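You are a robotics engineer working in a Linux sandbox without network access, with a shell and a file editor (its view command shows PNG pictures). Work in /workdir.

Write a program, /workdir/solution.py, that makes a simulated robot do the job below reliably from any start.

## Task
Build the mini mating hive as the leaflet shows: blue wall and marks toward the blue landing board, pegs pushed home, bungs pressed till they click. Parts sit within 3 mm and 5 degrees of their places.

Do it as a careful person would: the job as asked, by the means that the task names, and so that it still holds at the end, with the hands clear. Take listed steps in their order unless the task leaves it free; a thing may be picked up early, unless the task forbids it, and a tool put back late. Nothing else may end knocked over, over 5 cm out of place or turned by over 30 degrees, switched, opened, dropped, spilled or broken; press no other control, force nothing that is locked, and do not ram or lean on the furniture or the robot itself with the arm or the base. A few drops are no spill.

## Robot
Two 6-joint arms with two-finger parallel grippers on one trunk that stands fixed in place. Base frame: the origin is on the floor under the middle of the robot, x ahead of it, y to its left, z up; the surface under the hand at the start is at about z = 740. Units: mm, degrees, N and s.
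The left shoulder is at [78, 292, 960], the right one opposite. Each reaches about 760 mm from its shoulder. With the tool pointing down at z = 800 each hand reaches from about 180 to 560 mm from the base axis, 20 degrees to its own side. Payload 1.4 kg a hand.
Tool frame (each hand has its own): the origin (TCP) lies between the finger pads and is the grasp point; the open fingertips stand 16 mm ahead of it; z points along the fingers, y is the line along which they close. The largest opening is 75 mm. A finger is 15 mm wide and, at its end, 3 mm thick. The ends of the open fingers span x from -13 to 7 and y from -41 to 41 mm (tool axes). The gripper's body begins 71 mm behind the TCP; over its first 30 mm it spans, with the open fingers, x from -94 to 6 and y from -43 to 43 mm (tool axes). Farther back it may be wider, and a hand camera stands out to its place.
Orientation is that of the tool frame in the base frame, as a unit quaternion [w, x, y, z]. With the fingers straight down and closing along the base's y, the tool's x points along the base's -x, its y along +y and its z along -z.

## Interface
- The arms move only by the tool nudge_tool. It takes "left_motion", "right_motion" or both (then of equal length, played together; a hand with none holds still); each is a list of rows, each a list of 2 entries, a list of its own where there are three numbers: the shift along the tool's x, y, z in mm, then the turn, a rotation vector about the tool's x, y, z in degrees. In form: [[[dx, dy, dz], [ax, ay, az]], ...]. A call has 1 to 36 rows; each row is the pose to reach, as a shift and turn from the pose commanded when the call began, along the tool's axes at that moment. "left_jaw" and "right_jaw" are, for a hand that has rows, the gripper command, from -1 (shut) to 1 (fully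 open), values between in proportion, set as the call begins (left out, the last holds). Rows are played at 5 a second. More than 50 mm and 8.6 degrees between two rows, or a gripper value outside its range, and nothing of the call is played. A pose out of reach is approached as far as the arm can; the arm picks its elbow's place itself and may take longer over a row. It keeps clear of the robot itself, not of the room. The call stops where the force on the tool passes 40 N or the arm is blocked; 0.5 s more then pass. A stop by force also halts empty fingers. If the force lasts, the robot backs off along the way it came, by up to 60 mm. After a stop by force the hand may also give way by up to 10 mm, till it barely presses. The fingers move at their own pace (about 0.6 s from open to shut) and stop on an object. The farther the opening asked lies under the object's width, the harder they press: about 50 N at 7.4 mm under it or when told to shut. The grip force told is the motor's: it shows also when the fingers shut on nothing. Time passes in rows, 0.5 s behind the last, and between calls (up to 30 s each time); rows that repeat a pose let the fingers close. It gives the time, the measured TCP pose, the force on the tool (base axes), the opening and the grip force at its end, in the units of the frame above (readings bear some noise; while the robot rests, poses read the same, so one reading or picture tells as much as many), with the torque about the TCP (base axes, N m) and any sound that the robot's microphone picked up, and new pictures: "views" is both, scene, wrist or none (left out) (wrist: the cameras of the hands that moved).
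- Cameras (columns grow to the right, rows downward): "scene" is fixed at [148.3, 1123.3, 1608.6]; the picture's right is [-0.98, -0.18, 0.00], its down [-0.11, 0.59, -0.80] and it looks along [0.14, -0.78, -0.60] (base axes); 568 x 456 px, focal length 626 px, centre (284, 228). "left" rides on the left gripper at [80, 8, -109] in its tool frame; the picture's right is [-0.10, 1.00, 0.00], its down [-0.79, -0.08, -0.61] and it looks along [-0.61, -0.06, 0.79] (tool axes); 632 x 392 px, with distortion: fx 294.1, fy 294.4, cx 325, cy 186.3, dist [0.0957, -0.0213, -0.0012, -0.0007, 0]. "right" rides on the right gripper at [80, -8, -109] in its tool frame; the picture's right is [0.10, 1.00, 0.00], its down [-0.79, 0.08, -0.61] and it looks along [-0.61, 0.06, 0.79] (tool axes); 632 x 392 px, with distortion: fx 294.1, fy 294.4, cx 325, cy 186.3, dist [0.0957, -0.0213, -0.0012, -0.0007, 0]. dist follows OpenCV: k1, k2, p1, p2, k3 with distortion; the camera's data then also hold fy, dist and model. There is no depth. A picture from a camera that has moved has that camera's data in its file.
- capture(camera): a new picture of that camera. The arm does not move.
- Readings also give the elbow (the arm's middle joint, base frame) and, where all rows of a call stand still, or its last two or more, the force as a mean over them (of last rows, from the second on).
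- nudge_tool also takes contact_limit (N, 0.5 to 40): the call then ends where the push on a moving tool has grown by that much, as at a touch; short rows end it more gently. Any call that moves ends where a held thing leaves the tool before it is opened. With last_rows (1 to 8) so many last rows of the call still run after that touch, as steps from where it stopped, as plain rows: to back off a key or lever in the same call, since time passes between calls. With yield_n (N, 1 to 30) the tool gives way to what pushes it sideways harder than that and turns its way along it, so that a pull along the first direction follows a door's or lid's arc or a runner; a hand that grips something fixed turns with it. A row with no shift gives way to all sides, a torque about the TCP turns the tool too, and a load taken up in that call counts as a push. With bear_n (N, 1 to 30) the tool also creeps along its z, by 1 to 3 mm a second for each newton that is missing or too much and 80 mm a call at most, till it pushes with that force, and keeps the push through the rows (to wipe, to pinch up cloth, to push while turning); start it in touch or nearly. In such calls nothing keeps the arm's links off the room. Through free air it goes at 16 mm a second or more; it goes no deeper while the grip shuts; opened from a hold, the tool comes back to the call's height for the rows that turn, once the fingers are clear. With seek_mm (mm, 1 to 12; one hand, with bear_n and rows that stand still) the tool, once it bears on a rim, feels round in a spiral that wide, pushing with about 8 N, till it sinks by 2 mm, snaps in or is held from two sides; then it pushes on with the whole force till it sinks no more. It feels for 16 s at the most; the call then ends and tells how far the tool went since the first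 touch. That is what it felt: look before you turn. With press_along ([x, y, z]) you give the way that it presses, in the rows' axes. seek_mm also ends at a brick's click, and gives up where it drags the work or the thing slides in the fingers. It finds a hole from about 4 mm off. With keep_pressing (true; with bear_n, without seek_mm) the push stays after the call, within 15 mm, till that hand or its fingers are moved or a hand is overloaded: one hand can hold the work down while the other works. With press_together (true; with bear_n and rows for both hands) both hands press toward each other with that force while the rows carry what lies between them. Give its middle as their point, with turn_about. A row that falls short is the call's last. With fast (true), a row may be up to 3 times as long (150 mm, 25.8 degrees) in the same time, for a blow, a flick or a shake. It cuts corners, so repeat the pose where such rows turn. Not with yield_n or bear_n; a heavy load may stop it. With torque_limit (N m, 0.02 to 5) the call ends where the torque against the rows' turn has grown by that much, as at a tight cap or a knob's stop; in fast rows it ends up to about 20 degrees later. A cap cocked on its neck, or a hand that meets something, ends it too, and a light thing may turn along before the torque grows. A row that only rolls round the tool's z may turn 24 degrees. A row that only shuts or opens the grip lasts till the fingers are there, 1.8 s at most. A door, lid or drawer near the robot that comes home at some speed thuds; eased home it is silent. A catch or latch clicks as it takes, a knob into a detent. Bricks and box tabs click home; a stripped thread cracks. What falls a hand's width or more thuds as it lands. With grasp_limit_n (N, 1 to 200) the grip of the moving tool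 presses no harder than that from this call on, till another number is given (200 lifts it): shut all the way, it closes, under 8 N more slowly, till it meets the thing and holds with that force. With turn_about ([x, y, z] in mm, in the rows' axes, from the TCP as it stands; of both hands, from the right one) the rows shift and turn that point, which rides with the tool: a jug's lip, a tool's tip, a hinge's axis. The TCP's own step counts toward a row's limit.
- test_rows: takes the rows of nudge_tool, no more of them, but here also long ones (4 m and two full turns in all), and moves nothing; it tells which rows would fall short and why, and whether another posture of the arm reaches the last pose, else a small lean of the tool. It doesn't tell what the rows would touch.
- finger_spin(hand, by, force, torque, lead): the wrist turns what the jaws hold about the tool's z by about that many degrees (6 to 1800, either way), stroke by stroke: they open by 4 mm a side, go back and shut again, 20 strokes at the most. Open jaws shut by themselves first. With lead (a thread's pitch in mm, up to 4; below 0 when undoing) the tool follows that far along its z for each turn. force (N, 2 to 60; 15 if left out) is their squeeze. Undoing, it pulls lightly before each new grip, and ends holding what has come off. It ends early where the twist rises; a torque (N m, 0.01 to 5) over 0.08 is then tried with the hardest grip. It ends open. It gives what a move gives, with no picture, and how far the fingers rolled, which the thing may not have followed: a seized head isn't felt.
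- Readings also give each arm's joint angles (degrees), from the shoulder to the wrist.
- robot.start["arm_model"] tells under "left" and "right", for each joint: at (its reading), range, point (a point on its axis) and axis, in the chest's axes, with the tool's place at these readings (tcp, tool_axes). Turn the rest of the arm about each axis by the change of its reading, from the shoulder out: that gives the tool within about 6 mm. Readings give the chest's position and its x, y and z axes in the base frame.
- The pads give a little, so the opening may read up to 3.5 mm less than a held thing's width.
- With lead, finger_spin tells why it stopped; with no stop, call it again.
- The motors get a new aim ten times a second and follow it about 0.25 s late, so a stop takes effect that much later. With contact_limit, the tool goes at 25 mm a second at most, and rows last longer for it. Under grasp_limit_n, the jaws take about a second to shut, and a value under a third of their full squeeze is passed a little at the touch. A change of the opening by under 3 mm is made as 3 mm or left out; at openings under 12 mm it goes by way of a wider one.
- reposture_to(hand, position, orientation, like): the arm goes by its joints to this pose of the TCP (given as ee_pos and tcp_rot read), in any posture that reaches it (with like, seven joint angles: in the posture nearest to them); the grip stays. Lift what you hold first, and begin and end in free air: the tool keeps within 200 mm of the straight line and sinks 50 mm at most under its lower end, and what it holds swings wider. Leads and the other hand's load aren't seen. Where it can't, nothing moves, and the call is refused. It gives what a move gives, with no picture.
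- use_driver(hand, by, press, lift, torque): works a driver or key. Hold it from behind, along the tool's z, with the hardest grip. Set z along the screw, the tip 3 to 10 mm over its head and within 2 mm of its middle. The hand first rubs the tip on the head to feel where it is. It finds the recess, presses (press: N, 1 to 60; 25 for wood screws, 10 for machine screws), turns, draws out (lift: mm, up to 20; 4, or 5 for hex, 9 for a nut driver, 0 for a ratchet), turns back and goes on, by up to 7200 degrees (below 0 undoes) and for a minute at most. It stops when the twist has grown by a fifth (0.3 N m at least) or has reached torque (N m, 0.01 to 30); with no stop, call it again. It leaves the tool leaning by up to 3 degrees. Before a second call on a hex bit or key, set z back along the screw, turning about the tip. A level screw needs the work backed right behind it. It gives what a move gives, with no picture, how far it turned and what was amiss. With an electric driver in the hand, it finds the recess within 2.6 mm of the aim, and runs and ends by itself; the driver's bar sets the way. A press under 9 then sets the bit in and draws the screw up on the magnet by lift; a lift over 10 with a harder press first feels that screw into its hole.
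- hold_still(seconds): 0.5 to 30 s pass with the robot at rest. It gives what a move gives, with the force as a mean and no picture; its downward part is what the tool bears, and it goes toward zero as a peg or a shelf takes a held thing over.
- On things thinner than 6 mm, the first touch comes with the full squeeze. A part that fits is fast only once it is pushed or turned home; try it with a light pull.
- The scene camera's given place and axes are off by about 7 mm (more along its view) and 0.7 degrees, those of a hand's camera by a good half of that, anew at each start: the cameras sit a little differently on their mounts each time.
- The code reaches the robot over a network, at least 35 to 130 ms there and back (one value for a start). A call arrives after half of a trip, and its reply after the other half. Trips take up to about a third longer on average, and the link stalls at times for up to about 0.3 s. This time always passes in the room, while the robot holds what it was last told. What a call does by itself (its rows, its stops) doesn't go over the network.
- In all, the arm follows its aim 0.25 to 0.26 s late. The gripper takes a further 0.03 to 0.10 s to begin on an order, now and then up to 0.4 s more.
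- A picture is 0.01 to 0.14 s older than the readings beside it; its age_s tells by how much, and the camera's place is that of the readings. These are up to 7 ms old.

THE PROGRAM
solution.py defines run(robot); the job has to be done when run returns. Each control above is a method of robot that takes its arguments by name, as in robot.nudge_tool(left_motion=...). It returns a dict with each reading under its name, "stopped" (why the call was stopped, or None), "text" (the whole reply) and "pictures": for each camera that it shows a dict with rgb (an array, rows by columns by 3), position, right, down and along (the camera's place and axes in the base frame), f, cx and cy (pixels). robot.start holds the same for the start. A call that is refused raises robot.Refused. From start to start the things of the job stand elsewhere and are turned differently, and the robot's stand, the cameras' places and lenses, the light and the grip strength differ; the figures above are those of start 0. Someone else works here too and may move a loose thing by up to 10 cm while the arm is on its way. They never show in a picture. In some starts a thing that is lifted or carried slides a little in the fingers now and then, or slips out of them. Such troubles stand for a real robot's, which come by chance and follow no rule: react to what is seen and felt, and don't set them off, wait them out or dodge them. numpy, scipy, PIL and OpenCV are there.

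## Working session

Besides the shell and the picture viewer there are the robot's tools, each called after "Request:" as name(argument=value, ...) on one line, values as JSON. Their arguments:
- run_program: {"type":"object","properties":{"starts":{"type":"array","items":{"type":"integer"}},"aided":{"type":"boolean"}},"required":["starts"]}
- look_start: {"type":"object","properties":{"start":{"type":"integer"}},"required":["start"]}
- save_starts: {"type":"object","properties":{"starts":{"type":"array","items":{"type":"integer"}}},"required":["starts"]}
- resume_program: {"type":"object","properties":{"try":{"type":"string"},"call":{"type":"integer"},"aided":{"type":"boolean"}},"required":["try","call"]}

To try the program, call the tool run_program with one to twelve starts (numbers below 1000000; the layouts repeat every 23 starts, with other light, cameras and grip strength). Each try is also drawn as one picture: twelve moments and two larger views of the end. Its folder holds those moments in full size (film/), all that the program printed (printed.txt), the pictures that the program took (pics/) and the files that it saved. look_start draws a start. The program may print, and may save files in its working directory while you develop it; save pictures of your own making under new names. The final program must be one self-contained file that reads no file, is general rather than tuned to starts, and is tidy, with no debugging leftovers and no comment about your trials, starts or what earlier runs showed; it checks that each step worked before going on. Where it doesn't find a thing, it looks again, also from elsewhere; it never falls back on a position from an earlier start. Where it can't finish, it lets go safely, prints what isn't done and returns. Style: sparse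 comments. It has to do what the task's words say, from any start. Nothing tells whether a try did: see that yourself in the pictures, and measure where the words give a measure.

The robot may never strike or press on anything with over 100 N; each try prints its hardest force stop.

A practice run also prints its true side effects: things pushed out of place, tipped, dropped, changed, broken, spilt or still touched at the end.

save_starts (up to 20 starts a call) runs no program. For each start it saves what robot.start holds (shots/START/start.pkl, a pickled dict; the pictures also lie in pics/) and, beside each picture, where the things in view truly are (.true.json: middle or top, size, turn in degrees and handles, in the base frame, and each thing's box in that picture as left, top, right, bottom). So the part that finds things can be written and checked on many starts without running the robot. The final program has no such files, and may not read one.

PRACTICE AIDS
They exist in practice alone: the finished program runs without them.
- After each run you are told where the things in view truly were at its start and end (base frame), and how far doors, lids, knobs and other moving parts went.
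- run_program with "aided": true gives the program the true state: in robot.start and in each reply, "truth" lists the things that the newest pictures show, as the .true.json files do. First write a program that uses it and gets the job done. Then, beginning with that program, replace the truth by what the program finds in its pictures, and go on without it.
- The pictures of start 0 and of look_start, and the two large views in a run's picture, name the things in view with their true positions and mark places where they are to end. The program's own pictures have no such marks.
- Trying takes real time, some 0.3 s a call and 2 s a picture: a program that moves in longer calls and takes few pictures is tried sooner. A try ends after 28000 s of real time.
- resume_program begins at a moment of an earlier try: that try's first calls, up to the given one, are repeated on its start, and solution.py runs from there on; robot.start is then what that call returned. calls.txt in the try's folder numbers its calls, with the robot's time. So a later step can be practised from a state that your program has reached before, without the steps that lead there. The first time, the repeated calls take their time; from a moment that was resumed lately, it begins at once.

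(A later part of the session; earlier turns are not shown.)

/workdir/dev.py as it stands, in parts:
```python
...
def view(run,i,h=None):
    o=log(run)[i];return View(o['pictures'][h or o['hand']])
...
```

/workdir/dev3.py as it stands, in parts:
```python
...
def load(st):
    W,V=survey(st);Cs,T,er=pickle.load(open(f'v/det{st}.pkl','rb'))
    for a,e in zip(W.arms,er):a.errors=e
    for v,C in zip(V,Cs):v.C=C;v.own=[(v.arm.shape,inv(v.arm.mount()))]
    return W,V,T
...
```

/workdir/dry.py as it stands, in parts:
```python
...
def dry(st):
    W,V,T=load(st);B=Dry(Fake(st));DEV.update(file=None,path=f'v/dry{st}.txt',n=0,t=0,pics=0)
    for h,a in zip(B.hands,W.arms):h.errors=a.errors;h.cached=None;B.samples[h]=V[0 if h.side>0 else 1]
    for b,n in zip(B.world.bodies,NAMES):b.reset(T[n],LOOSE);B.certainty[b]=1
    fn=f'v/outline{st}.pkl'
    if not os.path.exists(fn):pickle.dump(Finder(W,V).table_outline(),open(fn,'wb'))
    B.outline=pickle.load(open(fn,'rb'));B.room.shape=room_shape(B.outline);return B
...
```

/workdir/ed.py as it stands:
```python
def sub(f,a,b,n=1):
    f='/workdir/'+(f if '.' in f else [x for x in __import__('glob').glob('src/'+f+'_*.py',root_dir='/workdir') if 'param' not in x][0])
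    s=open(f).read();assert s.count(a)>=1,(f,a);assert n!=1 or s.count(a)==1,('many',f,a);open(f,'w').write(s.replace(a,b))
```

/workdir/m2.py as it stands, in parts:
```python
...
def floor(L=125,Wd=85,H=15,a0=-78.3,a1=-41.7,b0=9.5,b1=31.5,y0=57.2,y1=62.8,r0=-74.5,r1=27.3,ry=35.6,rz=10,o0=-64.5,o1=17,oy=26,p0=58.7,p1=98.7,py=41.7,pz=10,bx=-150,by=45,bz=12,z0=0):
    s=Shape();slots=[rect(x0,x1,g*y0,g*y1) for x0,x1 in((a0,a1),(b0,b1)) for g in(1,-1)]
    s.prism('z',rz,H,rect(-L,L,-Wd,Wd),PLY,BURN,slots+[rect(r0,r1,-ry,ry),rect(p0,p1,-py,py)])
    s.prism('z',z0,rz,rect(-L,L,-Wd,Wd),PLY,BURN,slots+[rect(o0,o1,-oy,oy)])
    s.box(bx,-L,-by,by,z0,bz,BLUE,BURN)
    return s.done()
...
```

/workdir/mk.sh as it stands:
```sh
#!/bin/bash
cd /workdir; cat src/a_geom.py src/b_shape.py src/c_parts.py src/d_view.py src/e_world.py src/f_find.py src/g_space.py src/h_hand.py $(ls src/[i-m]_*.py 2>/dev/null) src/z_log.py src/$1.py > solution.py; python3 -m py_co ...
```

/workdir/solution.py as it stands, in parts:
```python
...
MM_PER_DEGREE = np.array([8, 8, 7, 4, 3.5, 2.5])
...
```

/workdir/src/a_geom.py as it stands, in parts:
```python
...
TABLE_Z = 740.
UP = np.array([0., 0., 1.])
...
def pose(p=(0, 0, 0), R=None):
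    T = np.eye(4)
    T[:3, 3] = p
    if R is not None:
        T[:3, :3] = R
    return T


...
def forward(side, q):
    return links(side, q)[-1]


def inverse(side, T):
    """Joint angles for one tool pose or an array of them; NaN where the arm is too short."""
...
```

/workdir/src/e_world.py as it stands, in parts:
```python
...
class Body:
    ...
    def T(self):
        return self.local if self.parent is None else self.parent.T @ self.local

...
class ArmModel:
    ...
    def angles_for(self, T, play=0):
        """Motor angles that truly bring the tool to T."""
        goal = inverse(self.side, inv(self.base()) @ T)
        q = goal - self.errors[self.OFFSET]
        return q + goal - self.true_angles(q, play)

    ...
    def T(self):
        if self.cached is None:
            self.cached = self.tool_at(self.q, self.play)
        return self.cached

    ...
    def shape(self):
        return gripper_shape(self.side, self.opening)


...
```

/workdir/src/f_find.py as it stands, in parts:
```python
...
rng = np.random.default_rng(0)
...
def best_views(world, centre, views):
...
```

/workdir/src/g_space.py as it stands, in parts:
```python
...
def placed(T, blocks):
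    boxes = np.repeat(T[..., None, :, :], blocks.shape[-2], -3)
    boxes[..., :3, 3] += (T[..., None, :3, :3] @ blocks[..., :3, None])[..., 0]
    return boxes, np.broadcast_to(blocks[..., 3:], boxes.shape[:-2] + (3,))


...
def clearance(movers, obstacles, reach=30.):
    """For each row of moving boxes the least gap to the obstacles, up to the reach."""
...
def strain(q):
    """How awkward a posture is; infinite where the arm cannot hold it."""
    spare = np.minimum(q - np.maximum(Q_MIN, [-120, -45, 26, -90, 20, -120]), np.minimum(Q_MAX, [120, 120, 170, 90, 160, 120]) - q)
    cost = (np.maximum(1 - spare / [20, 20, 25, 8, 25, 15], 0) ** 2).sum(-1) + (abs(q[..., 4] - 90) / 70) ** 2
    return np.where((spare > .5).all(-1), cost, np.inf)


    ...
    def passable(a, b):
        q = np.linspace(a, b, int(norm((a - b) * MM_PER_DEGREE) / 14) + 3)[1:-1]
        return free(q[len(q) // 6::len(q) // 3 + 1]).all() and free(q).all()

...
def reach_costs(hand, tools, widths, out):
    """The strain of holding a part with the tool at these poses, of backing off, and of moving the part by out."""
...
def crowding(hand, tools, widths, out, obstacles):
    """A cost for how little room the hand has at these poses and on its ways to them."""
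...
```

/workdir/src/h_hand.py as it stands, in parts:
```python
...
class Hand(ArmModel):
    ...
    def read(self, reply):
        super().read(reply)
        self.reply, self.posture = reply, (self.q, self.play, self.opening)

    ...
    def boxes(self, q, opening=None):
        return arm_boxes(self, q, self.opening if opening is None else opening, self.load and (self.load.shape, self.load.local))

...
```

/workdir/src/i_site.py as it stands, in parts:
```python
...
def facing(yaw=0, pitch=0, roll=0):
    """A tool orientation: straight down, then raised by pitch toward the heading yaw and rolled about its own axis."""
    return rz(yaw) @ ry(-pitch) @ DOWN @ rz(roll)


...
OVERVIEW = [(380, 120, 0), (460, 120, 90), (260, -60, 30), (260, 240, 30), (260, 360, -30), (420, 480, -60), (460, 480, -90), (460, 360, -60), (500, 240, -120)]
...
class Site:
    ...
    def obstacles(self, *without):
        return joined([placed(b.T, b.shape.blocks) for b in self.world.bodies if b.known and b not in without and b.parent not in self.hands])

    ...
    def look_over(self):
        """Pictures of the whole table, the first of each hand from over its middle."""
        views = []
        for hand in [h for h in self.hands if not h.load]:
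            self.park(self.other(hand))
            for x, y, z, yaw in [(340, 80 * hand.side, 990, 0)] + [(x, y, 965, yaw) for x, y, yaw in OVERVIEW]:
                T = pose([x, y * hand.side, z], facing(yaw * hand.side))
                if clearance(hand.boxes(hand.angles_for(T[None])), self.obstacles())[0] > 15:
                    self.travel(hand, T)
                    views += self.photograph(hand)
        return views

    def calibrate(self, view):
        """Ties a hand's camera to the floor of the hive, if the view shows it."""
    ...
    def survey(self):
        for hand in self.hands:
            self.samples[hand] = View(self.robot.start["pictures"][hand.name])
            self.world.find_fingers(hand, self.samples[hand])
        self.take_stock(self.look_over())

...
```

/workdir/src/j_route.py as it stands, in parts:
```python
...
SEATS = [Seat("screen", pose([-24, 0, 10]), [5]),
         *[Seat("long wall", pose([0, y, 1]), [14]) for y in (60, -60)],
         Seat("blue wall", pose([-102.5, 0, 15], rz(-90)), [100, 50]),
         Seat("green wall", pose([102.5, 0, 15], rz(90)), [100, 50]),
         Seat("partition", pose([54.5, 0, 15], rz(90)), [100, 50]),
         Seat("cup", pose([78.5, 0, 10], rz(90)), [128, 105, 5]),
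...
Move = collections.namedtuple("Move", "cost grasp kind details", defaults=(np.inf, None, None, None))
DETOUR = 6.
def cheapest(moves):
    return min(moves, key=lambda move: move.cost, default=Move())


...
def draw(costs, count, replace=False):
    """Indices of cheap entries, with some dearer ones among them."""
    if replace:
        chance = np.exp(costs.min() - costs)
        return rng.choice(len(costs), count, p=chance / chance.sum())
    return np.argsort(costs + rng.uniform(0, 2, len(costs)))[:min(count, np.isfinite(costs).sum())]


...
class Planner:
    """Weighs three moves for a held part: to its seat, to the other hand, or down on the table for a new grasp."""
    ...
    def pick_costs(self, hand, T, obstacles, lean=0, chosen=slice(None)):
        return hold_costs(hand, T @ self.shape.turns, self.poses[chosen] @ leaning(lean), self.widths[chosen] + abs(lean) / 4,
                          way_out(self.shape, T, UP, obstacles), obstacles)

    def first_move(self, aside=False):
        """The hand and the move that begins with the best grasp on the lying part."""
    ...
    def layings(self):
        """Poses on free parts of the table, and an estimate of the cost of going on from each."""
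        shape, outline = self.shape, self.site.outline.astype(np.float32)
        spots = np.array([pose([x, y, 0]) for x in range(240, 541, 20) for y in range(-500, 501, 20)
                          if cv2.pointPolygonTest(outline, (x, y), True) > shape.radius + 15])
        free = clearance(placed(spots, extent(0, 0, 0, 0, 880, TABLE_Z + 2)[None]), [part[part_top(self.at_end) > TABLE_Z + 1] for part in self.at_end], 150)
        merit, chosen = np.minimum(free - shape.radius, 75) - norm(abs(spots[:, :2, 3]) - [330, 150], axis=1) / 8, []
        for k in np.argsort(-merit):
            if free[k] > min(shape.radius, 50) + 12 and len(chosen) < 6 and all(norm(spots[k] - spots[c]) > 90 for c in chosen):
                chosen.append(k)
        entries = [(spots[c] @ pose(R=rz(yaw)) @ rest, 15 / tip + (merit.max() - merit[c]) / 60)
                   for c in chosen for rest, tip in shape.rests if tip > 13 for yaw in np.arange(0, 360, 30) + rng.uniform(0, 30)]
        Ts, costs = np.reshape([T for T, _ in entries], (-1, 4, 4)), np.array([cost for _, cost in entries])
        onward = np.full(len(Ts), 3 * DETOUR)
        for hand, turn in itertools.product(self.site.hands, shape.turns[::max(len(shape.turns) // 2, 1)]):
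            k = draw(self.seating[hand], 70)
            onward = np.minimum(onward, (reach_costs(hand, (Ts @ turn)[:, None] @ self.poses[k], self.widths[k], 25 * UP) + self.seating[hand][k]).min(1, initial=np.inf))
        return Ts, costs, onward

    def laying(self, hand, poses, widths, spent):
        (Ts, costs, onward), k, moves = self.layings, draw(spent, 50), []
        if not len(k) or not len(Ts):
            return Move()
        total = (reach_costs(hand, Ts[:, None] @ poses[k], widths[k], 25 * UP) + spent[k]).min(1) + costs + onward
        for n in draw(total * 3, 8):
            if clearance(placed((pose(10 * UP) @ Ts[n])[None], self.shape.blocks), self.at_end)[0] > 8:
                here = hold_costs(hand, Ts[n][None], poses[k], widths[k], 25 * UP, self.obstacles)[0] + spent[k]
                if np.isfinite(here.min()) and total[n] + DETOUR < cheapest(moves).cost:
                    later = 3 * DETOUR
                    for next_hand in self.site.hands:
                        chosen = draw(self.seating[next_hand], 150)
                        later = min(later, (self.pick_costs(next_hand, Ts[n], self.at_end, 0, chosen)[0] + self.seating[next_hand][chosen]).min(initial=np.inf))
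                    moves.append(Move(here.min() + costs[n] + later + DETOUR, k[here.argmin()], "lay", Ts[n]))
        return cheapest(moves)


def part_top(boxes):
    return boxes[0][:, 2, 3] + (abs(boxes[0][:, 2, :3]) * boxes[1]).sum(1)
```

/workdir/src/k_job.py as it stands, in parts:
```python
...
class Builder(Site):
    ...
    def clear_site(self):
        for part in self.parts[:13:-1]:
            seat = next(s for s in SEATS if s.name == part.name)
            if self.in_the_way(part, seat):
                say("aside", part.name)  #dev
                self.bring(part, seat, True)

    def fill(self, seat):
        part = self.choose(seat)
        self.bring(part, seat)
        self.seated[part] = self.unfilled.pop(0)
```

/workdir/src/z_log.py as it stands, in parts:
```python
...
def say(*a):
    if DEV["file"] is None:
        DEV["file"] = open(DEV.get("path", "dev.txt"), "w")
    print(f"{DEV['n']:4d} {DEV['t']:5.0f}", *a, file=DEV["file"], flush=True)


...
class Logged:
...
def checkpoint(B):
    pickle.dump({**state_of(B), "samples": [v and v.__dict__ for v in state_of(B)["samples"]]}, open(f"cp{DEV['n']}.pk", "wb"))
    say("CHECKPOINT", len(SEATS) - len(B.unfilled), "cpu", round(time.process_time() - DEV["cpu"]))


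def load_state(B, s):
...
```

```bash
cd /workdir && python3 - <<'E'
from ed import sub
sub('j','''    return min(moves, key=lambda move: move.cost, default=Move())''','''    return min([Move(), *moves], key=lambda move: move.cost)''')
E
cat > q.py <<'E'
exec(open('dry.py').read().split("if __name__")[0])
B=dry(0);p=B.parts[17];print(p.T.round(1),[(T[:3,:3].round(1)[2],round(t)) for T,t in p.shape.rests if t>10])
for p in B.parts[16:18]:
  for _ in range(3):
    P=Planner(B,p,SEATS[-1],B.unfilled);Ts,c,o=P.layings;print(len(Ts),np.unique(Ts[:,:2,3].round(-1),axis=0).tolist()[:9],c.min(),np.sort(o)[::20],P.first_move(True).cost)
    print(clearance(placed(pose(10*UP)@Ts,p.shape.blocks),P.at_end)[::12])
E
python3 q.py; grep -n -A12 "pick lid" v/dry0.txt | head -20
```

```text
[[ -1.    0.3  -0.  264.3]
 [ -0.3  -0.9  -0.1  12.5]
 [ -0.1  -0.1   1.  763.2]
 [  0.    0.    0.    1. ]] [(array([-0.,  0., -1.]), 59), (array([0., 0., 1.]), 26)]
144 [[240.0, -400.0], [240.0, -80.0], [340.0, -420.0], [360.0, 260.0], [440.0, -380.0], [540.0, 40.0]] 0.2535678858705059 [ 0.79  0.82  0.86  0.98 18.   18.   18.   18.  ] 8.430546386537673
[10. 10. 10. 10. 10. 10. 10. 10. 10. 10. 10. 10.]
144 [[240.0, -400.0], [240.0, -80.0], [340.0, -420.0], [360.0, 260.0], [440.0, -380.0], [540.0, 40.0]] 0.2535678858705059 [ 0.79  0.83  0.88  0.98 18.   18.   18.   18.  ] 8.431989866889854
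[10. 10. 10. 10. 10. 10. 10. 10. 10. 10. 10. 10.]
144 [[240.0, -400.0], [240.0, -80.0], [340.0, -420.0], [360.0, 260.0], [440.0, -380.0], [540.0, 40.0]] 0.2535678858705059 [ 0.79  0.84  0.89  0.98 18.   18.   18.   18.  ] 7.858979179005047
[10. 10. 10. 10. 10. 10. 10. 10. 10. 10. 10. 10.]
144 [[240.0, -400.0], [240.0, -80.0], [340.0, -420.0], [360.0, 260.0], [440.0, -380.0], [540.0, 40.0]] 0.2535678858705059 [ 0.79  0.82  0.86  0.98 18.   18.   18.   18.  ] 8.050544202903241
[10. 10. 10. 10. 10. 10. 10. 10. 10. 10. 10. 10.]
144 [[240.0, -400.0], [240.0, -80.0], [340.0, -420.0], [360.0, 260.0], [440.0, -380.0], [540.0, 40.0]] 0.2535678858705059 [ 0.79  0.82  0.87  0.98 18.   18.   18.   18.  ] 7.984449648119609
[10. 10. 10. 10. 10. 10. 10. 10. 10. 10. 10. 10.]
144 [[240.0, -400.0], [240.0, -80.0], [340.0, -420.0], [360.0, 260.0], [440.0, -380.0], [540.0, 40.0]] 0.2535678858705059 [ 0.79  0.82  0.86  0.98 18.   18.   18.   18.  ] 8.51486348423127
[10. 10. 10. 10. 10. 10. 10. 10. 10. 10. 10. 10.]
260: 270   731  pick lid left seat 0.7 lean 0 w 15.0 [ -4.   0.  26.   0. 180.   0.]
261- 273   743    at grasp [ 0.  0. -0. -0.  0. -0.]
262- 274   743    width 15.0 15.0 0.0
263- 275   746    in hand [ -4.   0.  26.  -0. 180.   0.]
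264- 275   746  move lid left seat 0.1
265- 277   751  TROUBLE Trouble('no free way for the left arm')
266- 278   752  find lid
267- 279   753  TROUBLE Trouble('no free way for the left arm')
268: 279   753  pick lid left seat 0.6 lean 0 w 15.0 [ -4.   0.  26.   0. 180.   0.]
269- 280   754  TROUBLE Trouble('no free way for the left arm')
270: 280   754  pick lid left seat 0.6 lean 0 w 15.0 [ -4.   0.  26.   0. 180.   0.]
271- 281   755  TROUBLE Trouble('no free way for the left arm')
272: 281   755  pick lid left seat 0.6 lean 0 w 15.0 [ -4.   0.  26.   0. 180.   0.]
273- 282   756  TROUBLE Trouble('no free way for the left arm')
274: 282   756  pick lid left seat 0.6 lean 0 w 15.0 [ -4.   0.  26.   0. 180.   0.]
275- 283   757  TROUBLE Trouble('no free way for the left arm')
276: 283   757  pick lid left seat 0.6 lean 0 w 15.0 [ -4.   0.  26.   0. 180.   0.]
277- 284   758  TROUBLE Trouble('no free way for the left arm')
278: 284   758  pick lid left seat 0.6 lean 0 w 15.0 [ -4.   0.  26.   0. 180.   0.]
279- 285   759 FAIL the lid could not be fitted (no free way for the left arm)
```

```bash
cd /workdir && python3 - <<'E'
from ed import sub
s=open('src/j_route.py').read()
a=s.index('        total = (reach_costs(hand, Ts[:, None] @ poses[k]');b=s.index('def part_top')
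s=s[:a]+'''        table = reach_costs(hand, Ts[:, None] @ poses[k], widths[k], 25 * UP) + spent[k] + costs[:, None]
        n, k = np.unravel_index(draw(3 * (table + onward[:, None]).ravel(), 400), table.shape)
        here = table[n, k]
        k = chosen[k]
        here += crowding(hand, Ts[n] @ poses[k], widths[k], 25 * UP, self.obstacles)
        order = draw(3 * (here + onward[n]), 400)
        for m in order[np.sort(np.unique(n[order], return_index=True)[1])][:10]:
            if here[m] + onward[n[m]] + DETOUR + .5 < cheapest(moves).cost:
                later = 3 * DETOUR
                for next_hand in self.site.hands:
                    some = draw(self.seating[next_hand], 150)
                    later = min(later, (self.pick_costs(next_hand, Ts[n[m]], self.at_end, 0, some)[0] + self.seating[next_hand][some]).min(initial=np.inf))
                moves.append(Move(here[m] + later + DETOUR, k[m], "lay", Ts[n[m]]))
        return cheapest(moves)


'''+s[b:]
s=s.replace('''        (Ts, costs, onward), k, moves = self.layings, draw(spent, 50), []
        if not len(k) or not len(Ts):''','''        (Ts, costs, onward), chosen, moves = self.layings, draw(spent, 50), []
        if not len(chosen) or not len(Ts):''').replace('Ts[:, None] @ poses[k], widths[k], 25 * UP) + spent[k] + costs','Ts[:, None] @ poses[chosen], widths[chosen], 25 * UP) + spent[chosen] + costs')
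s=s.replace('''        onward = np.full(len(Ts), 3 * DETOUR)
''','''        roomy = clearance(placed(pose(10 * UP) @ Ts, shape.blocks), self.at_end) > 8
        Ts, costs, onward = Ts[roomy], costs[roomy], np.full(roomy.sum(), 3 * DETOUR)
''')
open('src/j_route.py','w').write(s)
E
cat > q.py <<'E'
exec(open('dry.py').read().split("if __name__")[0])
B=dry(0);fp=find_path
def find_path(a,b,room,**k):
    r=fp(a,b,room,**k)
    if r is None:print('fail',a,b,room(np.linspace(a,b,12)));sys.exit()
    return r
B.clear_site()
for seat in SEATS:B.fill(seat)
E
python3 q.py
```

```text
fail [ -10.42    6.46  148.84   28.41   89.91 -104.94] [ 38.48  41.63  62.18  79.7   89.04 -52.02] [ 20.     2.98   1.    13.43  -3.96 -26.61 -20.79  -8.3   -9.03  -7.16   4.21  15.  ]
```

```bash
cd /workdir && python3 - <<'E'
from ed import sub
sub('g','def find_path(start, goal, room, margin=22.):','def find_path(side, start, goal, room):')
sub('g','''    ends = np.array([start, goal])
    cramped = np.minimum(room(ends), margin)
''','''    ends = np.array([start, goal])
    cramped = room(ends)
''')
sub('g','''        ramps = .8 * cramped - 1 + .2 * cdist(q * MM_PER_DEGREE, ends * MM_PER_DEGREE)
''','''        ramps = .7 * cramped - 1 + margin / 120 * cdist(q * MM_PER_DEGREE, ends * MM_PER_DEGREE)
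''')
sub('g','''    if passable(start, goal):
        return ends
    for count in (150, 400):
        along, size = np.clip(rng.uniform(-.4, 1.4, (count, 1)), 0, 1), rng.uniform(.15, count / 130, (count, 1))
        nodes = start + along * (goal - start) + (rng.normal(size=(count, 6)) * [12, 14, 14, 18, 12, 18] + [0, -9, -5, 0, 0, 0]) * size
        nodes = nodes[strain(nodes) < 3]
''','''    for count, margin in ((150, 22), (400, 20), (600, 13)):
        if passable(start, goal):
            return ends
        along, size = np.clip(rng.uniform(-.5, 1.5, (count, 1)), 0, 1), rng.uniform(0, count / 250, (count, 1))
        Ts = forward(side, start + along * (goal - start))
        Ts[:, :3, 3] += rng.normal(size=(count, 3)) * 60 * size + rng.uniform(10, 180, (count, 1)) * UP
        nodes = inverse(side, Ts) + rng.normal(size=(count, 6)) * [4, 4, 6, 14, 12, 18] * size
        nodes[:, 3] = np.minimum(nodes[:, 3], 84)
        nodes = nodes[strain(nodes) < 3]
''')
sub('i','find_path(hand.q, goal,','find_path(hand.side, hand.q, goal,')
sub('i','find_path(hand.q, hand.angles_for(pose([230','find_path(hand.side, hand.q, hand.angles_for(pose([230')
sub('k',' or "left" in str(trouble)[20:])',' or hand.dropped)')
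sub('h','''            if stopped:
''','''            if stopped:
                self.dropped = "thing" in stopped
''')
sub('h','''        world.arms.append(self)
''','''        self.dropped = False
        world.arms.append(self)
''')
E
(python3 dry.py 0 1 2 3 4 5 6 7 8 9 10 11 > v/d1.txt 2>&1 &  python3 dry.py 12 13 14 15 16 17 18 19 20 21 22 > v/d2.txt 2>&1; wait); cat v/d1.txt v/d2.txt
```

```text
0 cpu21 t874 pics214 ASIDE bun:L8>lay scr:L1 lon:L1x2 blu:L1 gre:L2 par:L1 cup:R3 lad:R2 fra:R2x3 fra:R5/8 yel:L4 whi:L11>pass cov:L2 lid:L1 peg:L6/8 peg:L10>pass bun:L0 bun:L1
1 cpu29 t854 pics204 ASIDE T(bung cannot be grasped)x7 **FAIL scr:L1 lon:L1x2 blu:L1 gre:L1 par:L1 cup:R9>pass lad:R3 fra:L6/-8 fra:R5 fra:R4 fra:R2 yel:L2 whi:R4 cov:L2 lid:L0 peg:L3 peg:R7/8 bun:R8/-8 bun:L2
2 cpu24 t1014 pics236 ASIDE peg:R29/-8>lay ASIDE bun:L9>lay ASIDE whi:R36/-32>lay scr:L1 lon:L5/8 lon:L5/-8 blu:L1 gre:L9>pass par:L1 cup:R9>pass lad:R3 fra:L3 fra:R5 fra:R3 fra:R2 yel:L2 whi:R12>pass cov:L2 lid:L1 peg:L2 peg:R9>lay peg:L2 bun:L1 bun:L2
3 cpu29 t1008 pics240 ASIDE bun:R25>lay ASIDE whi:L14>lay ASIDE yel:R12>lay scr:L1 lon:L1x2 blu:L1 gre:L1 par:L1 cup:R11>lay cup:L2 lad:R2 fra:R3 fra:R2 fra:R1x2 yel:R4 whi:L5 cov:L2 lid:L0 peg:L8>lay peg:L1 peg:L9>lay peg:L2 bun:L1 bun:R10>pass
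4 cpu30 t878 pics210 ASIDE bun:R25>lay scr:L1 lon:L5/8 lon:L4/-8 blu:L1 gre:L9/-14 par:L1 cup:R3 lad:R2 fra:R3 fra:R2x2 fra:R1 yel:L2 whi:R2 cov:L2 lid:L1 peg:L1 peg:R2 bun:L1 bun:R8>pass
5 cpu31 t882 pics218 ASIDE peg:R11>lay scr:L2 lon:L6/8 lon:L1 blu:L1 gre:L9>pass par:L1 cup:R6/8 lad:R2 fra:R2x3 fra:R1 yel:R10>pass whi:L9>pass cov:R2 lid:L1 peg:L2 peg:R1 bun:L2 bun:R1
6 cpu34 t904 pics220 ASIDE bun:R9>lay scr:L1 lon:L1 lon:L5/8 blu:L1 gre:L1 par:L1 cup:R10/-20 lad:R2 fra:R3 fra:R2x3 yel:R8>pass whi:R2 cov:L2 lid:L0 peg:R13/-8>pass peg:L10>lay peg:R2 bun:L1 bun:L4
7 cpu43 t1038 pics247 ASIDE bun:R8>lay scr:L1 lon:L7/14 lon:L9/20 blu:L1 gre:L7/-8 par:L6/8 cup:R27>lay cup:L25>layx6 cup:R25>lay **FAIL lad:R2 fra:R3 fra:R2x2 fra:R3 yel:L4 whi:R3 cov:L2 lid:L2 peg:L2 peg:R12>lay peg:R2 bun:R1x2
8 cpu46 t1081 pics255 ASIDE bun:L17/-26>lay ASIDE bun:L35/-20>lay scr:L1 lon:L13/-8>pass lon:L6/14 blu:L1 gre:L2 par:L1 cup:R26>lay cup:R25>layx7 **FAIL lad:R2 fra:R6 fra:R3x2 fra:R2 yel:L8/14 whi:R2 cov:L2 lid:L1 peg:L2 peg:R2 bun:L1 bun:L8>pass
9 cpu38 t1001 pics234 ASIDE bun:L8>lay ASIDE bun:R25>lay ASIDE whi:R33/-8>lay ASIDE yel:R12>lay scr:L1 lon:L1x2 blu:L1 gre:L1 par:L1 cup:R3 lad:R2 fra:R2x2 fra:R1x2 yel:R4 whi:R15>lay whi:L5 cov:L2 lid:L1 peg:L6/8 peg:R3 bun:R9>pass bun:L1
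10 cpu30 t892 pics220 ASIDE bun:L8>lay ASIDE bun:L8>lay scr:L1 lon:L1x2 blu:L1 gre:L3 par:L1 cup:R3 lad:R2 fra:R2x2 fra:R1x2 yel:R14/-8>pass whi:L9>pass cov:R2 lid:L1 peg:L2 peg:R2 bun:R1 bun:L1
11 cpu25 t866 pics210 ASIDE bun:L8>lay scr:R1 lon:L6/-8 lon:L5/-8 blu:L1 gre:L6/-8 par:L1 cup:R3 lad:R2 fra:R3 fra:R2x2 fra:R5/8 yel:L2 whi:L11>pass cov:L2 lid:L1 peg:L2 peg:R2 bun:L1x2
12 cpu43 t1267 pics296 ASIDE whi:R27>lay ASIDE yel:R26>lay scr:L1 lon:L13/-8>pass lon:L8/14 blu:L1 gre:L5/-8 par:L1 cup:R25>layx2 cup:L25 T(right arm cannot make way) cup:L25>layx3 cup:R25>lay cup:L25>lay **FAIL lad:R12/32 fra:R9>pass fra:R6 fra:R6/8 fra:R7/8 yel:R8>pass whi:R26>layx8 **FAIL cov:L2 lid:L1 peg:R12>pass peg:R5 bun:L1 bun:R1
13 cpu22 t876 pics218 ASIDE peg:L10>lay ASIDE bun:L8>lay scr:L6/14 lon:L1x2 blu:L1 gre:L1 par:L1 cup:R3 lad:R2 fra:R2 fra:R1x3 yel:L3 whi:R2 cov:L2 lid:L1 peg:L6/8 peg:R9>lay peg:L2 bun:L1x2
14 cpu22 t938 pics222 ASIDE bun:L8>lay scr:R1 lon:L1x2 blu:L1 gre:L1 par:L1 cup:R3 lad:R7/14 fra:L2 fra:L1 fra:R2x2 yel:L3 whi:L10>pass cov:L2 lid:L1 peg:R9>lay peg:L2 peg:R9>lay peg:L1 bun:L1x2
15 cpu25 t879 pics216 ASIDE T(white slide cannot be graspe)x7 **FAIL scr:L1 lon:L9/-20 lon:L8/26 blu:L1 gre:L5/-8 par:L6/14 cup:R16/-14>pass lad:R3 fra:L6/-8 fra:R5 fra:R7/8 fra:R8/20 yel:R9>pass whi:R12>pass cov:R9>pass lid:L1 peg:L2 peg:R2 bun:L1x2
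16 cpu26 t940 pics226 ASIDE peg:L11>lay ASIDE bun:R8>lay ASIDE whi:R12>lay scr:L1 lon:L6/-8x2 blu:L1 gre:L5/-8 par:L1 cup:R9>pass lad:R8/14 fra:L4 fra:R5 fra:R3x2 yel:R11>pass whi:R2 cov:L1 lid:L1 peg:L3 peg:R2 bun:L1 bun:R1
17 cpu56 t1070 pics250 ASIDE bun:L18/32>lay ASIDE bun:L9>lay scr:L1 lon:R10>pass lon:L7/-14 blu:L1 gre:L9>pass par:L2 cup:R27>lay cup:L25>layx6 cup:R25>lay **FAIL lad:R2 fra:R3 fra:R2x2 fra:R5/8 yel:L2 T(white slide cannot be graspe)x7 **FAIL cov:L2 lid:L1 peg:R9>pass peg:R2 bun:L1x2
18 cpu24 t865 pics212 ASIDE bun:L8>lay ASIDE yel:R15>lay scr:L5/8 lon:L1x2 blu:L1 gre:L1 par:L1 cup:R3 lad:R2 fra:R2x2 fra:R1 fra:R2 yel:R5 whi:R2 cov:L2 lid:L1 peg:L7/14 peg:R2 bun:L1 bun:R1
19 cpu35 t1069 pics239 ASIDE peg:L9>lay ASIDE bun:R8>lay ASIDE bun:L9>lay scr:L2 lon:L1 lon:L2 blu:L1 gre:L9>pass par:L1 cup:R11>lay cup:R8>pass lad:R3 fra:L2 fra:L1 fra:L2x2 T(yellow slide cannot be grasp)x2 yel:L30>lay yel:R8>pass whi:R4 cov:L1 lid:L0 peg:L4 peg:L1 bun:L1x2
20 cpu31 t892 pics217 ASIDE bun:R8>lay ASIDE bun:L8>lay scr:L1 lon:L1x2 blu:L1 gre:L1 par:L1 cup:R8/14 lad:R2 fra:L3 fra:L2 fra:R2x2 yel:R10>pass whi:L13>pass cov:R2 lid:L1 peg:L2 peg:R2 bun:L1 bun:R1
21 cpu30 t996 pics230 ASIDE bun:L26>lay ASIDE bun:L8>lay scr:L1 lon:L1x2 blu:L1 gre:L9>pass par:L1 cup:R8>pass lad:R2 fra:L3x3 fra:R7/8 yel:L3 whi:L4 cov:L1 lid:L0 peg:L3 peg:L9>lay peg:L2 bun:L0 bun:L8>pass
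22 cpu31 t936 pics226 ASIDE bun:R15/-20>lay scr:L1 lon:L1x2 blu:L1 gre:L1 par:L1 cup:R3 lad:R6/8 fra:R2x2 fra:R1x2 yel:L35/-8>lay yel:L26>lay yel:R8>pass whi:R2 cov:L2 lid:L1 peg:L6/8 peg:L9>pass bun:R2 bun:R1
```

```bash
cd /workdir && cat > src/t9.py <<'E'

RESUME, LAST = None, 16
def run(robot):
    state = RESUME and pickle.load(open(RESUME, "rb"))
    B = Builder(Logged(robot))
    try:
        if state:
            load_state(B, state)
        else:
            B.survey(); checkpoint(B)
        if len(B.unfilled) == len(SEATS):
            B.clear_site(); checkpoint(B)
        while B.unfilled and len(SEATS) - len(B.unfilled) < LAST:
            B.fill(B.unfilled[0]); checkpoint(B)
    except Exception as e:
        say(traceback.format_exc()); print(repr(e))
    print("seated", len(B.seated), "cpu", round(time.process_time()))
E
./mk.sh t9
```

```text
(no output)
```

Request:
run_program(starts=[0,4,14], aided=true)

```text
start 0: the program ran to its end; ended at 39 s after 22 calls; force stops 0; side effects: none; picture: runs/014_start0/film.png
truly, at the start (base frame, mm): hive floor middle [395.0, 73.0, 747.0], turned -91.0 degrees; long side wall middle [475.0, 361.0, 807.0], turned -96.0 degrees; long side wall middle [508.0, 357.0, 807.0], turned -96.0 degrees; entrance wall middle [373.0, 372.0, 811.0], turned -96.0 degrees; vent wall middle [406.0, 369.0, 811.0], turned -96.0 degrees; feeder partition middle [442.0, 365.0, 800.0], turned -96.0 degrees; floor screen middle [229.0, 190.0, 750.0], turned 6.0 degrees; feeder cup middle [485.0, -299.0, 788.0], turned -70.0 degrees; feeder ladder middle [490.0, -427.0, 789.0], turned 71.0 degrees; mini frame middle [491.0, -163.0, 788.0], turned -91.0 degrees; mini frame middle [529.0, -163.0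, 788.0], turned -91.0 degrees; mini frame middle [567.0, -164.0, 788.0], turned -91.0 degrees; mini frame middle [605.0, -164.0, 788.0], turned -91.0 degrees; entrance slide middle [211.0, 104.0, 798.0], turned -96.0 degrees; vent slide middle [540.0, 148.0, 744.0], turned 4.0 degrees; inner cover middle [333.0, -209.0, 751.0], turned -95.0 degrees
truly, at the end (base frame, mm): hive floor middle [395.0, 73.0, 747.0], turned -91.0 degrees; long side wall middle [475.0, 361.0, 807.0], turned -96.0 degrees; long side wall middle [508.0, 357.0, 807.0], turned -96.0 degrees; entrance wall middle [373.0, 372.0, 811.0], turned -96.0 degrees; vent wall middle [406.0, 369.0, 811.0], turned -96.0 degrees; feeder partition middle [442.0, 365.0, 800.0], turned -96.0 degrees; floor screen middle [229.0, 190.0, 750.0], turned 6.0 degrees; feeder cup middle [485.0, -299.0, 788.0], turned -70.0 degrees; feeder ladder middle [490.0, -427.0, 789.0], turned 71.0 degrees; mini frame middle [491.0, -163.0, 788.0], turned -91.0 degrees; mini frame middle [529.0, -163.0, 788.0], turned -91.0 degrees; mini frame middle [567.0, -164.0, 788.0], turned -91.0 degrees; mini frame middle [605.0, -164.0, 788.0], turned -91.0 degrees; entrance slide middle [211.0, 104.0, 798.0], turned -96.0 degrees; vent slide middle [540.0, 148.0, 744.0], turned 4.0 degrees; inner cover middle [333.0, -209.0, 751.0], turned -95.0 degrees
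Trouble('a pose is out of reach')
seated 0 cpu 1

start 4: the program ran to its end; ended at 38 s after 22 calls; force stops 0; side effects: none; picture: runs/014_start4/film.png
truly, at the start (base frame, mm): hive floor middle [467.0, 32.0, 747.0], turned -91.0 degrees; long side wall middle [566.0, 351.0, 807.0], turned -97.0 degrees; long side wall middle [599.0, 347.0, 807.0], turned -97.0 degrees; entrance wall middle [465.0, 363.0, 811.0], turned -97.0 degrees; vent wall middle [497.0, 359.0, 811.0], turned -97.0 degrees; feeder partition middle [533.0, 355.0, 800.0], turned -97.0 degrees; floor screen middle [313.0, 119.0, 750.0], turned 110.0 degrees; feeder cup middle [346.0, -473.0, 788.0], turned 160.0 degrees; feeder ladder middle [433.0, -384.0, 789.0], turned 149.0 degrees; mini frame middle [422.0, -213.0, 788.0], turned -101.0 degrees; mini frame middle [459.0, -221.0, 788.0], turned -101.0 degrees; mini frame middle [497.0, -229.0, 788.0], turned -101.0 degrees; mini frame middle [534.0, -236.0, 788.0], turned -101.0 degrees; entrance slide middle [243.0, 19.0, 798.0], turned -90.0 degrees; vent slide middle [289.0, 18.0, 798.0], turned -90.0 degrees; inner cover middle [285.0, -288.0, 751.0], turned -92.0 degrees
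truly, at the end (base frame, mm): hive floor middle [467.0, 32.0, 747.0], turned -91.0 degrees; long side wall middle [566.0, 351.0, 807.0], turned -97.0 degrees; long side wall middle [599.0, 347.0, 807.0], turned -97.0 degrees; entrance wall middle [465.0, 363.0, 811.0], turned -97.0 degrees; vent wall middle [497.0, 359.0, 811.0], turned -97.0 degrees; feeder partition middle [533.0, 355.0, 800.0], turned -97.0 degrees; floor screen middle [313.0, 119.0, 750.0], turned 110.0 degrees; feeder cup middle [346.0, -473.0, 788.0], turned 160.0 degrees; feeder ladder middle [433.0, -384.0, 789.0], turned 149.0 degrees; mini frame middle [422.0, -213.0, 788.0], turned -101.0 degrees; mini frame middle [459.0, -221.0, 788.0], turned -101.0 degrees; mini frame middle [497.0, -229.0, 788.0], turned -101.0 degrees; mini frame middle [534.0, -236.0, 788.0], turned -101.0 degrees; entrance slide middle [243.0, 19.0, 798.0], turned -90.0 degrees; vent slide middle [289.0, 18.0, 798.0], turned -90.0 degrees; inner cover middle [285.0, -288.0, 751.0], turned -92.0 degrees
Trouble('a pose is out of reach')
seated 0 cpu 1

start 14: the program ran to its end; ended at 39 s after 22 calls; force stops 0; side effects: none; picture: runs/014_start14/film.png
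truly, at the start (base frame, mm): hive floor middle [392.0, 128.0, 747.0], turned -89.0 degrees; long side wall middle [478.0, 430.0, 807.0], turned -90.0 degrees; long side wall middle [511.0, 430.0, 807.0], turned -90.0 degrees; entrance wall middle [376.0, 430.0, 811.0], turned -90.0 degrees; vent wall middle [409.0, 430.0, 811.0], turned -90.0 degrees; feeder partition middle [445.0, 430.0, 800.0], turned -90.0 degrees; floor screen middle [232.0, 207.0, 750.0], turned 91.0 degrees; feeder cup middle [438.0, -244.0, 788.0], turned 179.0 degrees; feeder ladder middle [627.0, -141.0, 789.0], turned 91.0 degrees; mini frame middle [374.0, -105.0, 788.0], turned -97.0 degrees; mini frame middle [412.0, -110.0, 788.0], turned -97.0 degrees; mini frame middle [449.0, -114.0, 788.0], turned -97.0 degrees; mini frame middle [487.0, -119.0, 788.0], turned -97.0 degrees; entrance slide middle [190.0, 106.0, 798.0], turned -92.0 degrees; vent slide middle [556.0, 256.0, 744.0], turned -133.0 degrees; inner cover middle [262.0, -224.0, 751.0], turned -89.0 degrees
truly, at the end (base frame, mm): hive floor middle [392.0, 128.0, 747.0], turned -89.0 degrees; long side wall middle [478.0, 430.0, 807.0], turned -90.0 degrees; long side wall middle [511.0, 430.0, 807.0], turned -90.0 degrees; entrance wall middle [376.0, 430.0, 811.0], turned -90.0 degrees; vent wall middle [409.0, 430.0, 811.0], turned -90.0 degrees; feeder partition middle [445.0, 430.0, 800.0], turned -90.0 degrees; floor screen middle [232.0, 207.0, 750.0], turned 91.0 degrees; feeder cup middle [438.0, -244.0, 788.0], turned 179.0 degrees; feeder ladder middle [627.0, -141.0, 789.0], turned 91.0 degrees; mini frame middle [374.0, -105.0, 788.0], turned -97.0 degrees; mini frame middle [412.0, -110.0, 788.0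], turned -97.0 degrees; mini frame middle [449.0, -114.0, 788.0], turned -97.0 degrees; mini frame middle [487.0, -119.0, 788.0], turned -97.0 degrees; entrance slide middle [190.0, 106.0, 798.0], turned -92.0 degrees; vent slide middle [556.0, 256.0, 744.0], turned -133.0 degrees; inner cover middle [262.0, -224.0, 751.0], turned -89.0 degrees
Trouble('a pose is out of reach')
seated 0 cpu 1
```

```bash
cd /workdir && python3 - <<'E'
from ed import sub
sub('i','''[(340, 80 * hand.side, 990, 0)] + [(x, y, 965, yaw) for x, y, yaw in OVERVIEW]:
                T = pose([x, y * hand.side, z], facing(yaw * hand.side))
                if clearance(hand.boxes(hand.angles_for(T[None])), self.obstacles())[0] > 15:''','''[(350, 70 * hand.side, 980, 15 - 15 * hand.side)] + [(x, y, 965, yaw) for x, y, yaw in OVERVIEW]:
                T = pose([x, y * hand.side, z], facing(yaw * hand.side if z < 980 else yaw, 12 * (z == 980)))
                q = hand.angles_for(T[None])
                if np.isfinite(q).all() and clearance(hand.boxes(q), self.obstacles())[0] > 15:''')
s=open('src/i_site.py').read()
a=s.index("            for x, y, z, yaw in [(350");b=s.index("                q = hand.angles_for(T[None])")
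s=s[:a]+'''            middle = pose([350, 70, 975], facing(15 - 15 * hand.side, 10))
            for T in [middle] + [pose([x, y * hand.side, 965], facing(yaw * hand.side)) for x, y, yaw in OVERVIEW]:
'''+s[b:]
open('src/i_site.py','w').write(s)
E
cat > q.py <<'E'
exec(open('dry.py').read().split("if __name__")[0])
for side in(1,-1):
  for T in [pose([350, 70, 975], facing(15 - 15 * side, 10))]+[pose([x, y * side, 965], facing(yaw * side)) for x, y, yaw in OVERVIEW]:print(inverse(side,T).round(),end='')
  print()
E
python3 q.py; ./mk.sh t9
```

```text
[37. 22. 78. 72. 96. 37.][26. 31. 69. 80. 90. 26.][ 19.  35.  62.  83.  90. 109.][55. 33. 66. 81. 90. 85.][  9.  -7. 114.  72.  90.  39.][ -9.  -7. 114.  72.  90. -39.][-20.  31.  68.  81.  90. -80.][ -19.   35.   62.   83.   90. -109.][ -3.  35.  62.  83.  90. -63.][  13.   37.   59.   84.   90. -107.]
[51. nan nan nan 94. 21.][26. 31. 69. 80. 90. 26.][ 19.  35.  62.  83.  90. 109.][55. 33. 66. 81. 90. 85.][  9.  -7. 114.  72.  90.  39.][ -9.  -7. 114.  72.  90. -39.][-20.  31.  68.  81.  90. -80.][ -19.   35.   62.   83.   90. -109.][ -3.  35.  62.  83.  90. -63.][  13.   37.   59.   84.   90. -107.]
```

```bash
cd /workdir && python3 - <<'E'
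from ed import sub
sub('i','''            middle = pose([350, 70, 975], facing(15 - 15 * hand.side, 10))
            for T in [middle] + [pose([x, y * hand.side, 965], facing(yaw * hand.side)) for x, y, yaw in OVERVIEW]:
                q = hand.angles_for(T[None])
''','''            for x, y, yaw, pitch in OVERVIEW:
                T = pose([x, y * hand.side, 965], facing(yaw * hand.side, pitch))
                q = hand.angles_for(T[None])
''')
sub('i','''# x, y and heading of the left hand; the right hand takes the mirror images
OVERVIEW = [(380, 120, 0), (460, 120, 90), (260, -60, 30), (260, 240, 30), (260, 360, -30), (420, 480, -60), (460, 480, -90), (460, 360, -60), (500, 240, -120)]''','''# x, y, heading and pitch of the left hand; the right hand takes the mirror images
OVERVIEW = [(380, 120, 0, 0), (460, 120, 90, 0), (260, -60, 30, 0), (370, -30, -25, 18), (260, 240, 30, 0), (260, 360, -30, 0),
            (420, 480, -60, 0), (460, 480, -90, 0), (460, 360, -60, 0), (500, 240, -120, 0)]''')
sub('i','"""Pictures of the whole table, the first of each hand from over its middle."""','"""Pictures of the whole table."""')
sub('i','''            if not any(self.calibrate(view) for view in views if view.arm is hand):''','''            middle = self.floor.T[:3, 3] if self.floor.known else [440, 80, TABLE_Z]
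            if not any(self.calibrate(view) for view in best_views(world, middle, views) if view.arm is hand):''')
E
cat > q.py <<'E'
exec(open('dry.py').read().split("if __name__")[0])
print([inverse(1,pose([x, y , 965], facing(yaw,p))).round() for x, y, yaw,p in OVERVIEW][3])
E
python3 q.py; ./mk.sh t9
```

```text
[47. 35. 61. 67. 97. 21.]
```

Request:
run_program(starts=[0,4,14], aided=true)

```text
start 0: the program ran to its end; ended at 706 s after 286 calls; force stops 0; side effects: none; picture: runs/015_start0/film.png
truly, at the start (base frame, mm): hive floor middle [395.0, 73.0, 747.0], turned -91.0 degrees; long side wall middle [475.0, 361.0, 807.0], turned -96.0 degrees; long side wall middle [508.0, 357.0, 807.0], turned -96.0 degrees; entrance wall middle [373.0, 372.0, 811.0], turned -96.0 degrees; vent wall middle [406.0, 369.0, 811.0], turned -96.0 degrees; feeder partition middle [442.0, 365.0, 800.0], turned -96.0 degrees; floor screen middle [229.0, 190.0, 750.0], turned 6.0 degrees; feeder cup middle [485.0, -299.0, 788.0], turned -70.0 degrees; feeder ladder middle [490.0, -427.0, 789.0], turned 71.0 degrees; mini frame middle [491.0, -163.0, 788.0], turned -91.0 degrees; mini frame middle [529.0, -163.0, 788.0], turned -91.0 degrees; mini frame middle [567.0, -164.0, 788.0], turned -91.0 degrees; mini frame middle [605.0, -164.0, 788.0], turned -91.0 degrees; entrance slide middle [211.0, 104.0, 798.0], turned -96.0 degrees; vent slide middle [540.0, 148.0, 744.0], turned 4.0 degrees; inner cover middle [333.0, -209.0, 751.0], turned -95.0 degrees
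truly, at the end (base frame, mm): hive floor middle [395.0, 73.0, 747.0], turned -91.0 degrees; long side wall middle [475.0, 361.0, 807.0], turned -96.0 degrees; long side wall middle [508.0, 357.0, 807.0], turned -96.0 degrees; entrance wall middle [373.0, 372.0, 811.0], turned -96.0 degrees; vent wall middle [406.0, 369.0, 811.0], turned -96.0 degrees; feeder partition middle [442.0, 365.0, 800.0], turned -96.0 degrees; floor screen middle [210.0, 172.0, 750.0], turned -5.0 degrees; feeder cup middle [485.0, -299.0, 788.0], turned -70.0 degrees; feeder ladder middle [490.0, -427.0, 789.0], turned 71.0 degrees; mini frame middle [491.0, -163.0, 788.0], turned -91.0 degrees; mini frame middle [529.0, -163.0, 788.0], turned -91.0 degrees; mini frame middle [567.0, -164.0, 788.0], turned -91.0 degrees; mini frame middle [605.0, -164.0, 788.0], turned -91.0 degrees; entrance slide middle [211.0, 104.0, 798.0], turned -96.0 degrees; vent slide middle [540.0, 148.0, 744.0], turned 4.0 degrees; inner cover middle [333.0, -209.0, 751.0], turned -95.0 degrees
Trouble('the screen could not be fitted (the screen is not where it was thought to be)')
seated 0 cpu 123

start 4: the program ran to its end; ended at 627 s after 276 calls; force stops 0; side effects: mn plug is still touched; picture: runs/015_start4/film.png
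truly, at the start (base frame, mm): hive floor middle [467.0, 32.0, 747.0], turned -91.0 degrees; long side wall middle [566.0, 351.0, 807.0], turned -97.0 degrees; long side wall middle [599.0, 347.0, 807.0], turned -97.0 degrees; entrance wall middle [465.0, 363.0, 811.0], turned -97.0 degrees; vent wall middle [497.0, 359.0, 811.0], turned -97.0 degrees; feeder partition middle [533.0, 355.0, 800.0], turned -97.0 degrees; floor screen middle [313.0, 119.0, 750.0], turned 110.0 degrees; feeder cup middle [346.0, -473.0, 788.0], turned 160.0 degrees; feeder ladder middle [433.0, -384.0, 789.0], turned 149.0 degrees; mini frame middle [422.0, -213.0, 788.0], turned -101.0 degrees; mini frame middle [459.0, -221.0, 788.0], turned -101.0 degrees; mini frame middle [497.0, -229.0, 788.0], turned -101.0 degrees; mini frame middle [534.0, -236.0, 788.0], turned -101.0 degrees; entrance slide middle [243.0, 19.0, 798.0], turned -90.0 degrees; vent slide middle [289.0, 18.0, 798.0], turned -90.0 degrees; inner cover middle [285.0, -288.0, 751.0], turned -92.0 degrees
truly, at the end (base frame, mm): hive floor middle [467.0, 32.0, 747.0], turned -91.0 degrees; long side wall middle [566.0, 351.0, 807.0], turned -97.0 degrees; long side wall middle [599.0, 347.0, 807.0], turned -97.0 degrees; entrance wall middle [465.0, 363.0, 811.0], turned -97.0 degrees; vent wall middle [497.0, 359.0, 811.0], turned -97.0 degrees; feeder partition middle [533.0, 355.0, 800.0], turned -97.0 degrees; floor screen middle [313.0, 119.0, 750.0], turned 110.0 degrees; feeder cup middle [346.0, -473.0, 788.0], turned 160.0 degrees; feeder ladder middle [433.0, -384.0, 789.0], turned 149.0 degrees; mini frame middle [422.0, -213.0, 788.0], turned -101.0 degrees; mini frame middle [459.0, -221.0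, 788.0], turned -101.0 degrees; mini frame middle [497.0, -229.0, 788.0], turned -101.0 degrees; mini frame middle [534.0, -236.0, 788.0], turned -101.0 degrees; entrance slide middle [243.0, 19.0, 798.0], turned -90.0 degrees; vent slide middle [289.0, 18.0, 798.0], turned -90.0 degrees; inner cover middle [285.0, -288.0, 751.0], turned -92.0 degrees
Trouble('the bung could not be fitted (the bung is stuck)')
seated 0 cpu 109

start 14: the program ran to its end; ended at 756 s after 318 calls; force stops 0; side effects: mn screen is still touched; picture: runs/015_start14/film.png
truly, at the start (base frame, mm): hive floor middle [392.0, 128.0, 747.0], turned -89.0 degrees; long side wall middle [478.0, 430.0, 807.0], turned -90.0 degrees; long side wall middle [511.0, 430.0, 807.0], turned -90.0 degrees; entrance wall middle [376.0, 430.0, 811.0], turned -90.0 degrees; vent wall middle [409.0, 430.0, 811.0], turned -90.0 degrees; feeder partition middle [445.0, 430.0, 800.0], turned -90.0 degrees; floor screen middle [232.0, 207.0, 750.0], turned 91.0 degrees; feeder cup middle [438.0, -244.0, 788.0], turned 179.0 degrees; feeder ladder middle [627.0, -141.0, 789.0], turned 91.0 degrees; mini frame middle [374.0, -105.0, 788.0], turned -97.0 degrees; mini frame middle [412.0, -110.0, 788.0], turned -97.0 degrees; mini frame middle [449.0, -114.0, 788.0], turned -97.0 degrees; mini frame middle [487.0, -119.0, 788.0], turned -97.0 degrees; entrance slide middle [190.0, 106.0, 798.0], turned -92.0 degrees; vent slide middle [556.0, 256.0, 744.0], turned -133.0 degrees; inner cover middle [262.0, -224.0, 751.0], turned -89.0 degrees
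truly, at the end (base frame, mm): hive floor middle [387.0, 126.0, 747.0], turned -89.0 degrees; long side wall middle [478.0, 430.0, 807.0], turned -90.0 degrees; long side wall middle [511.0, 430.0, 807.0], turned -90.0 degrees; entrance wall middle [376.0, 430.0, 811.0], turned -90.0 degrees; vent wall middle [409.0, 430.0, 811.0], turned -90.0 degrees; feeder partition middle [445.0, 430.0, 800.0], turned -90.0 degrees; floor screen middle [390.0, 141.0, 765.0], turned 91.0 degrees; feeder cup middle [438.0, -244.0, 788.0], turned 179.0 degrees; feeder ladder middle [627.0, -141.0, 789.0], turned 91.0 degrees; mini frame middle [374.0, -105.0, 788.0], turned -97.0 degrees; mini frame middle [412.0, -110.0, 788.0], turned -97.0 degrees; mini frame middle [449.0, -114.0, 788.0], turned -97.0 degrees; mini frame middle [487.0, -119.0, 788.0], turned -97.0 degrees; entrance slide middle [190.0, 106.0, 798.0], turned -92.0 degrees; vent slide middle [556.0, 256.0, 744.0], turned -133.0 degrees; inner cover middle [262.0, -224.0, 751.0], turned -89.0 degrees
Trouble('the screen could not be fitted (a pose is out of reach)')
seated 0 cpu 100
```

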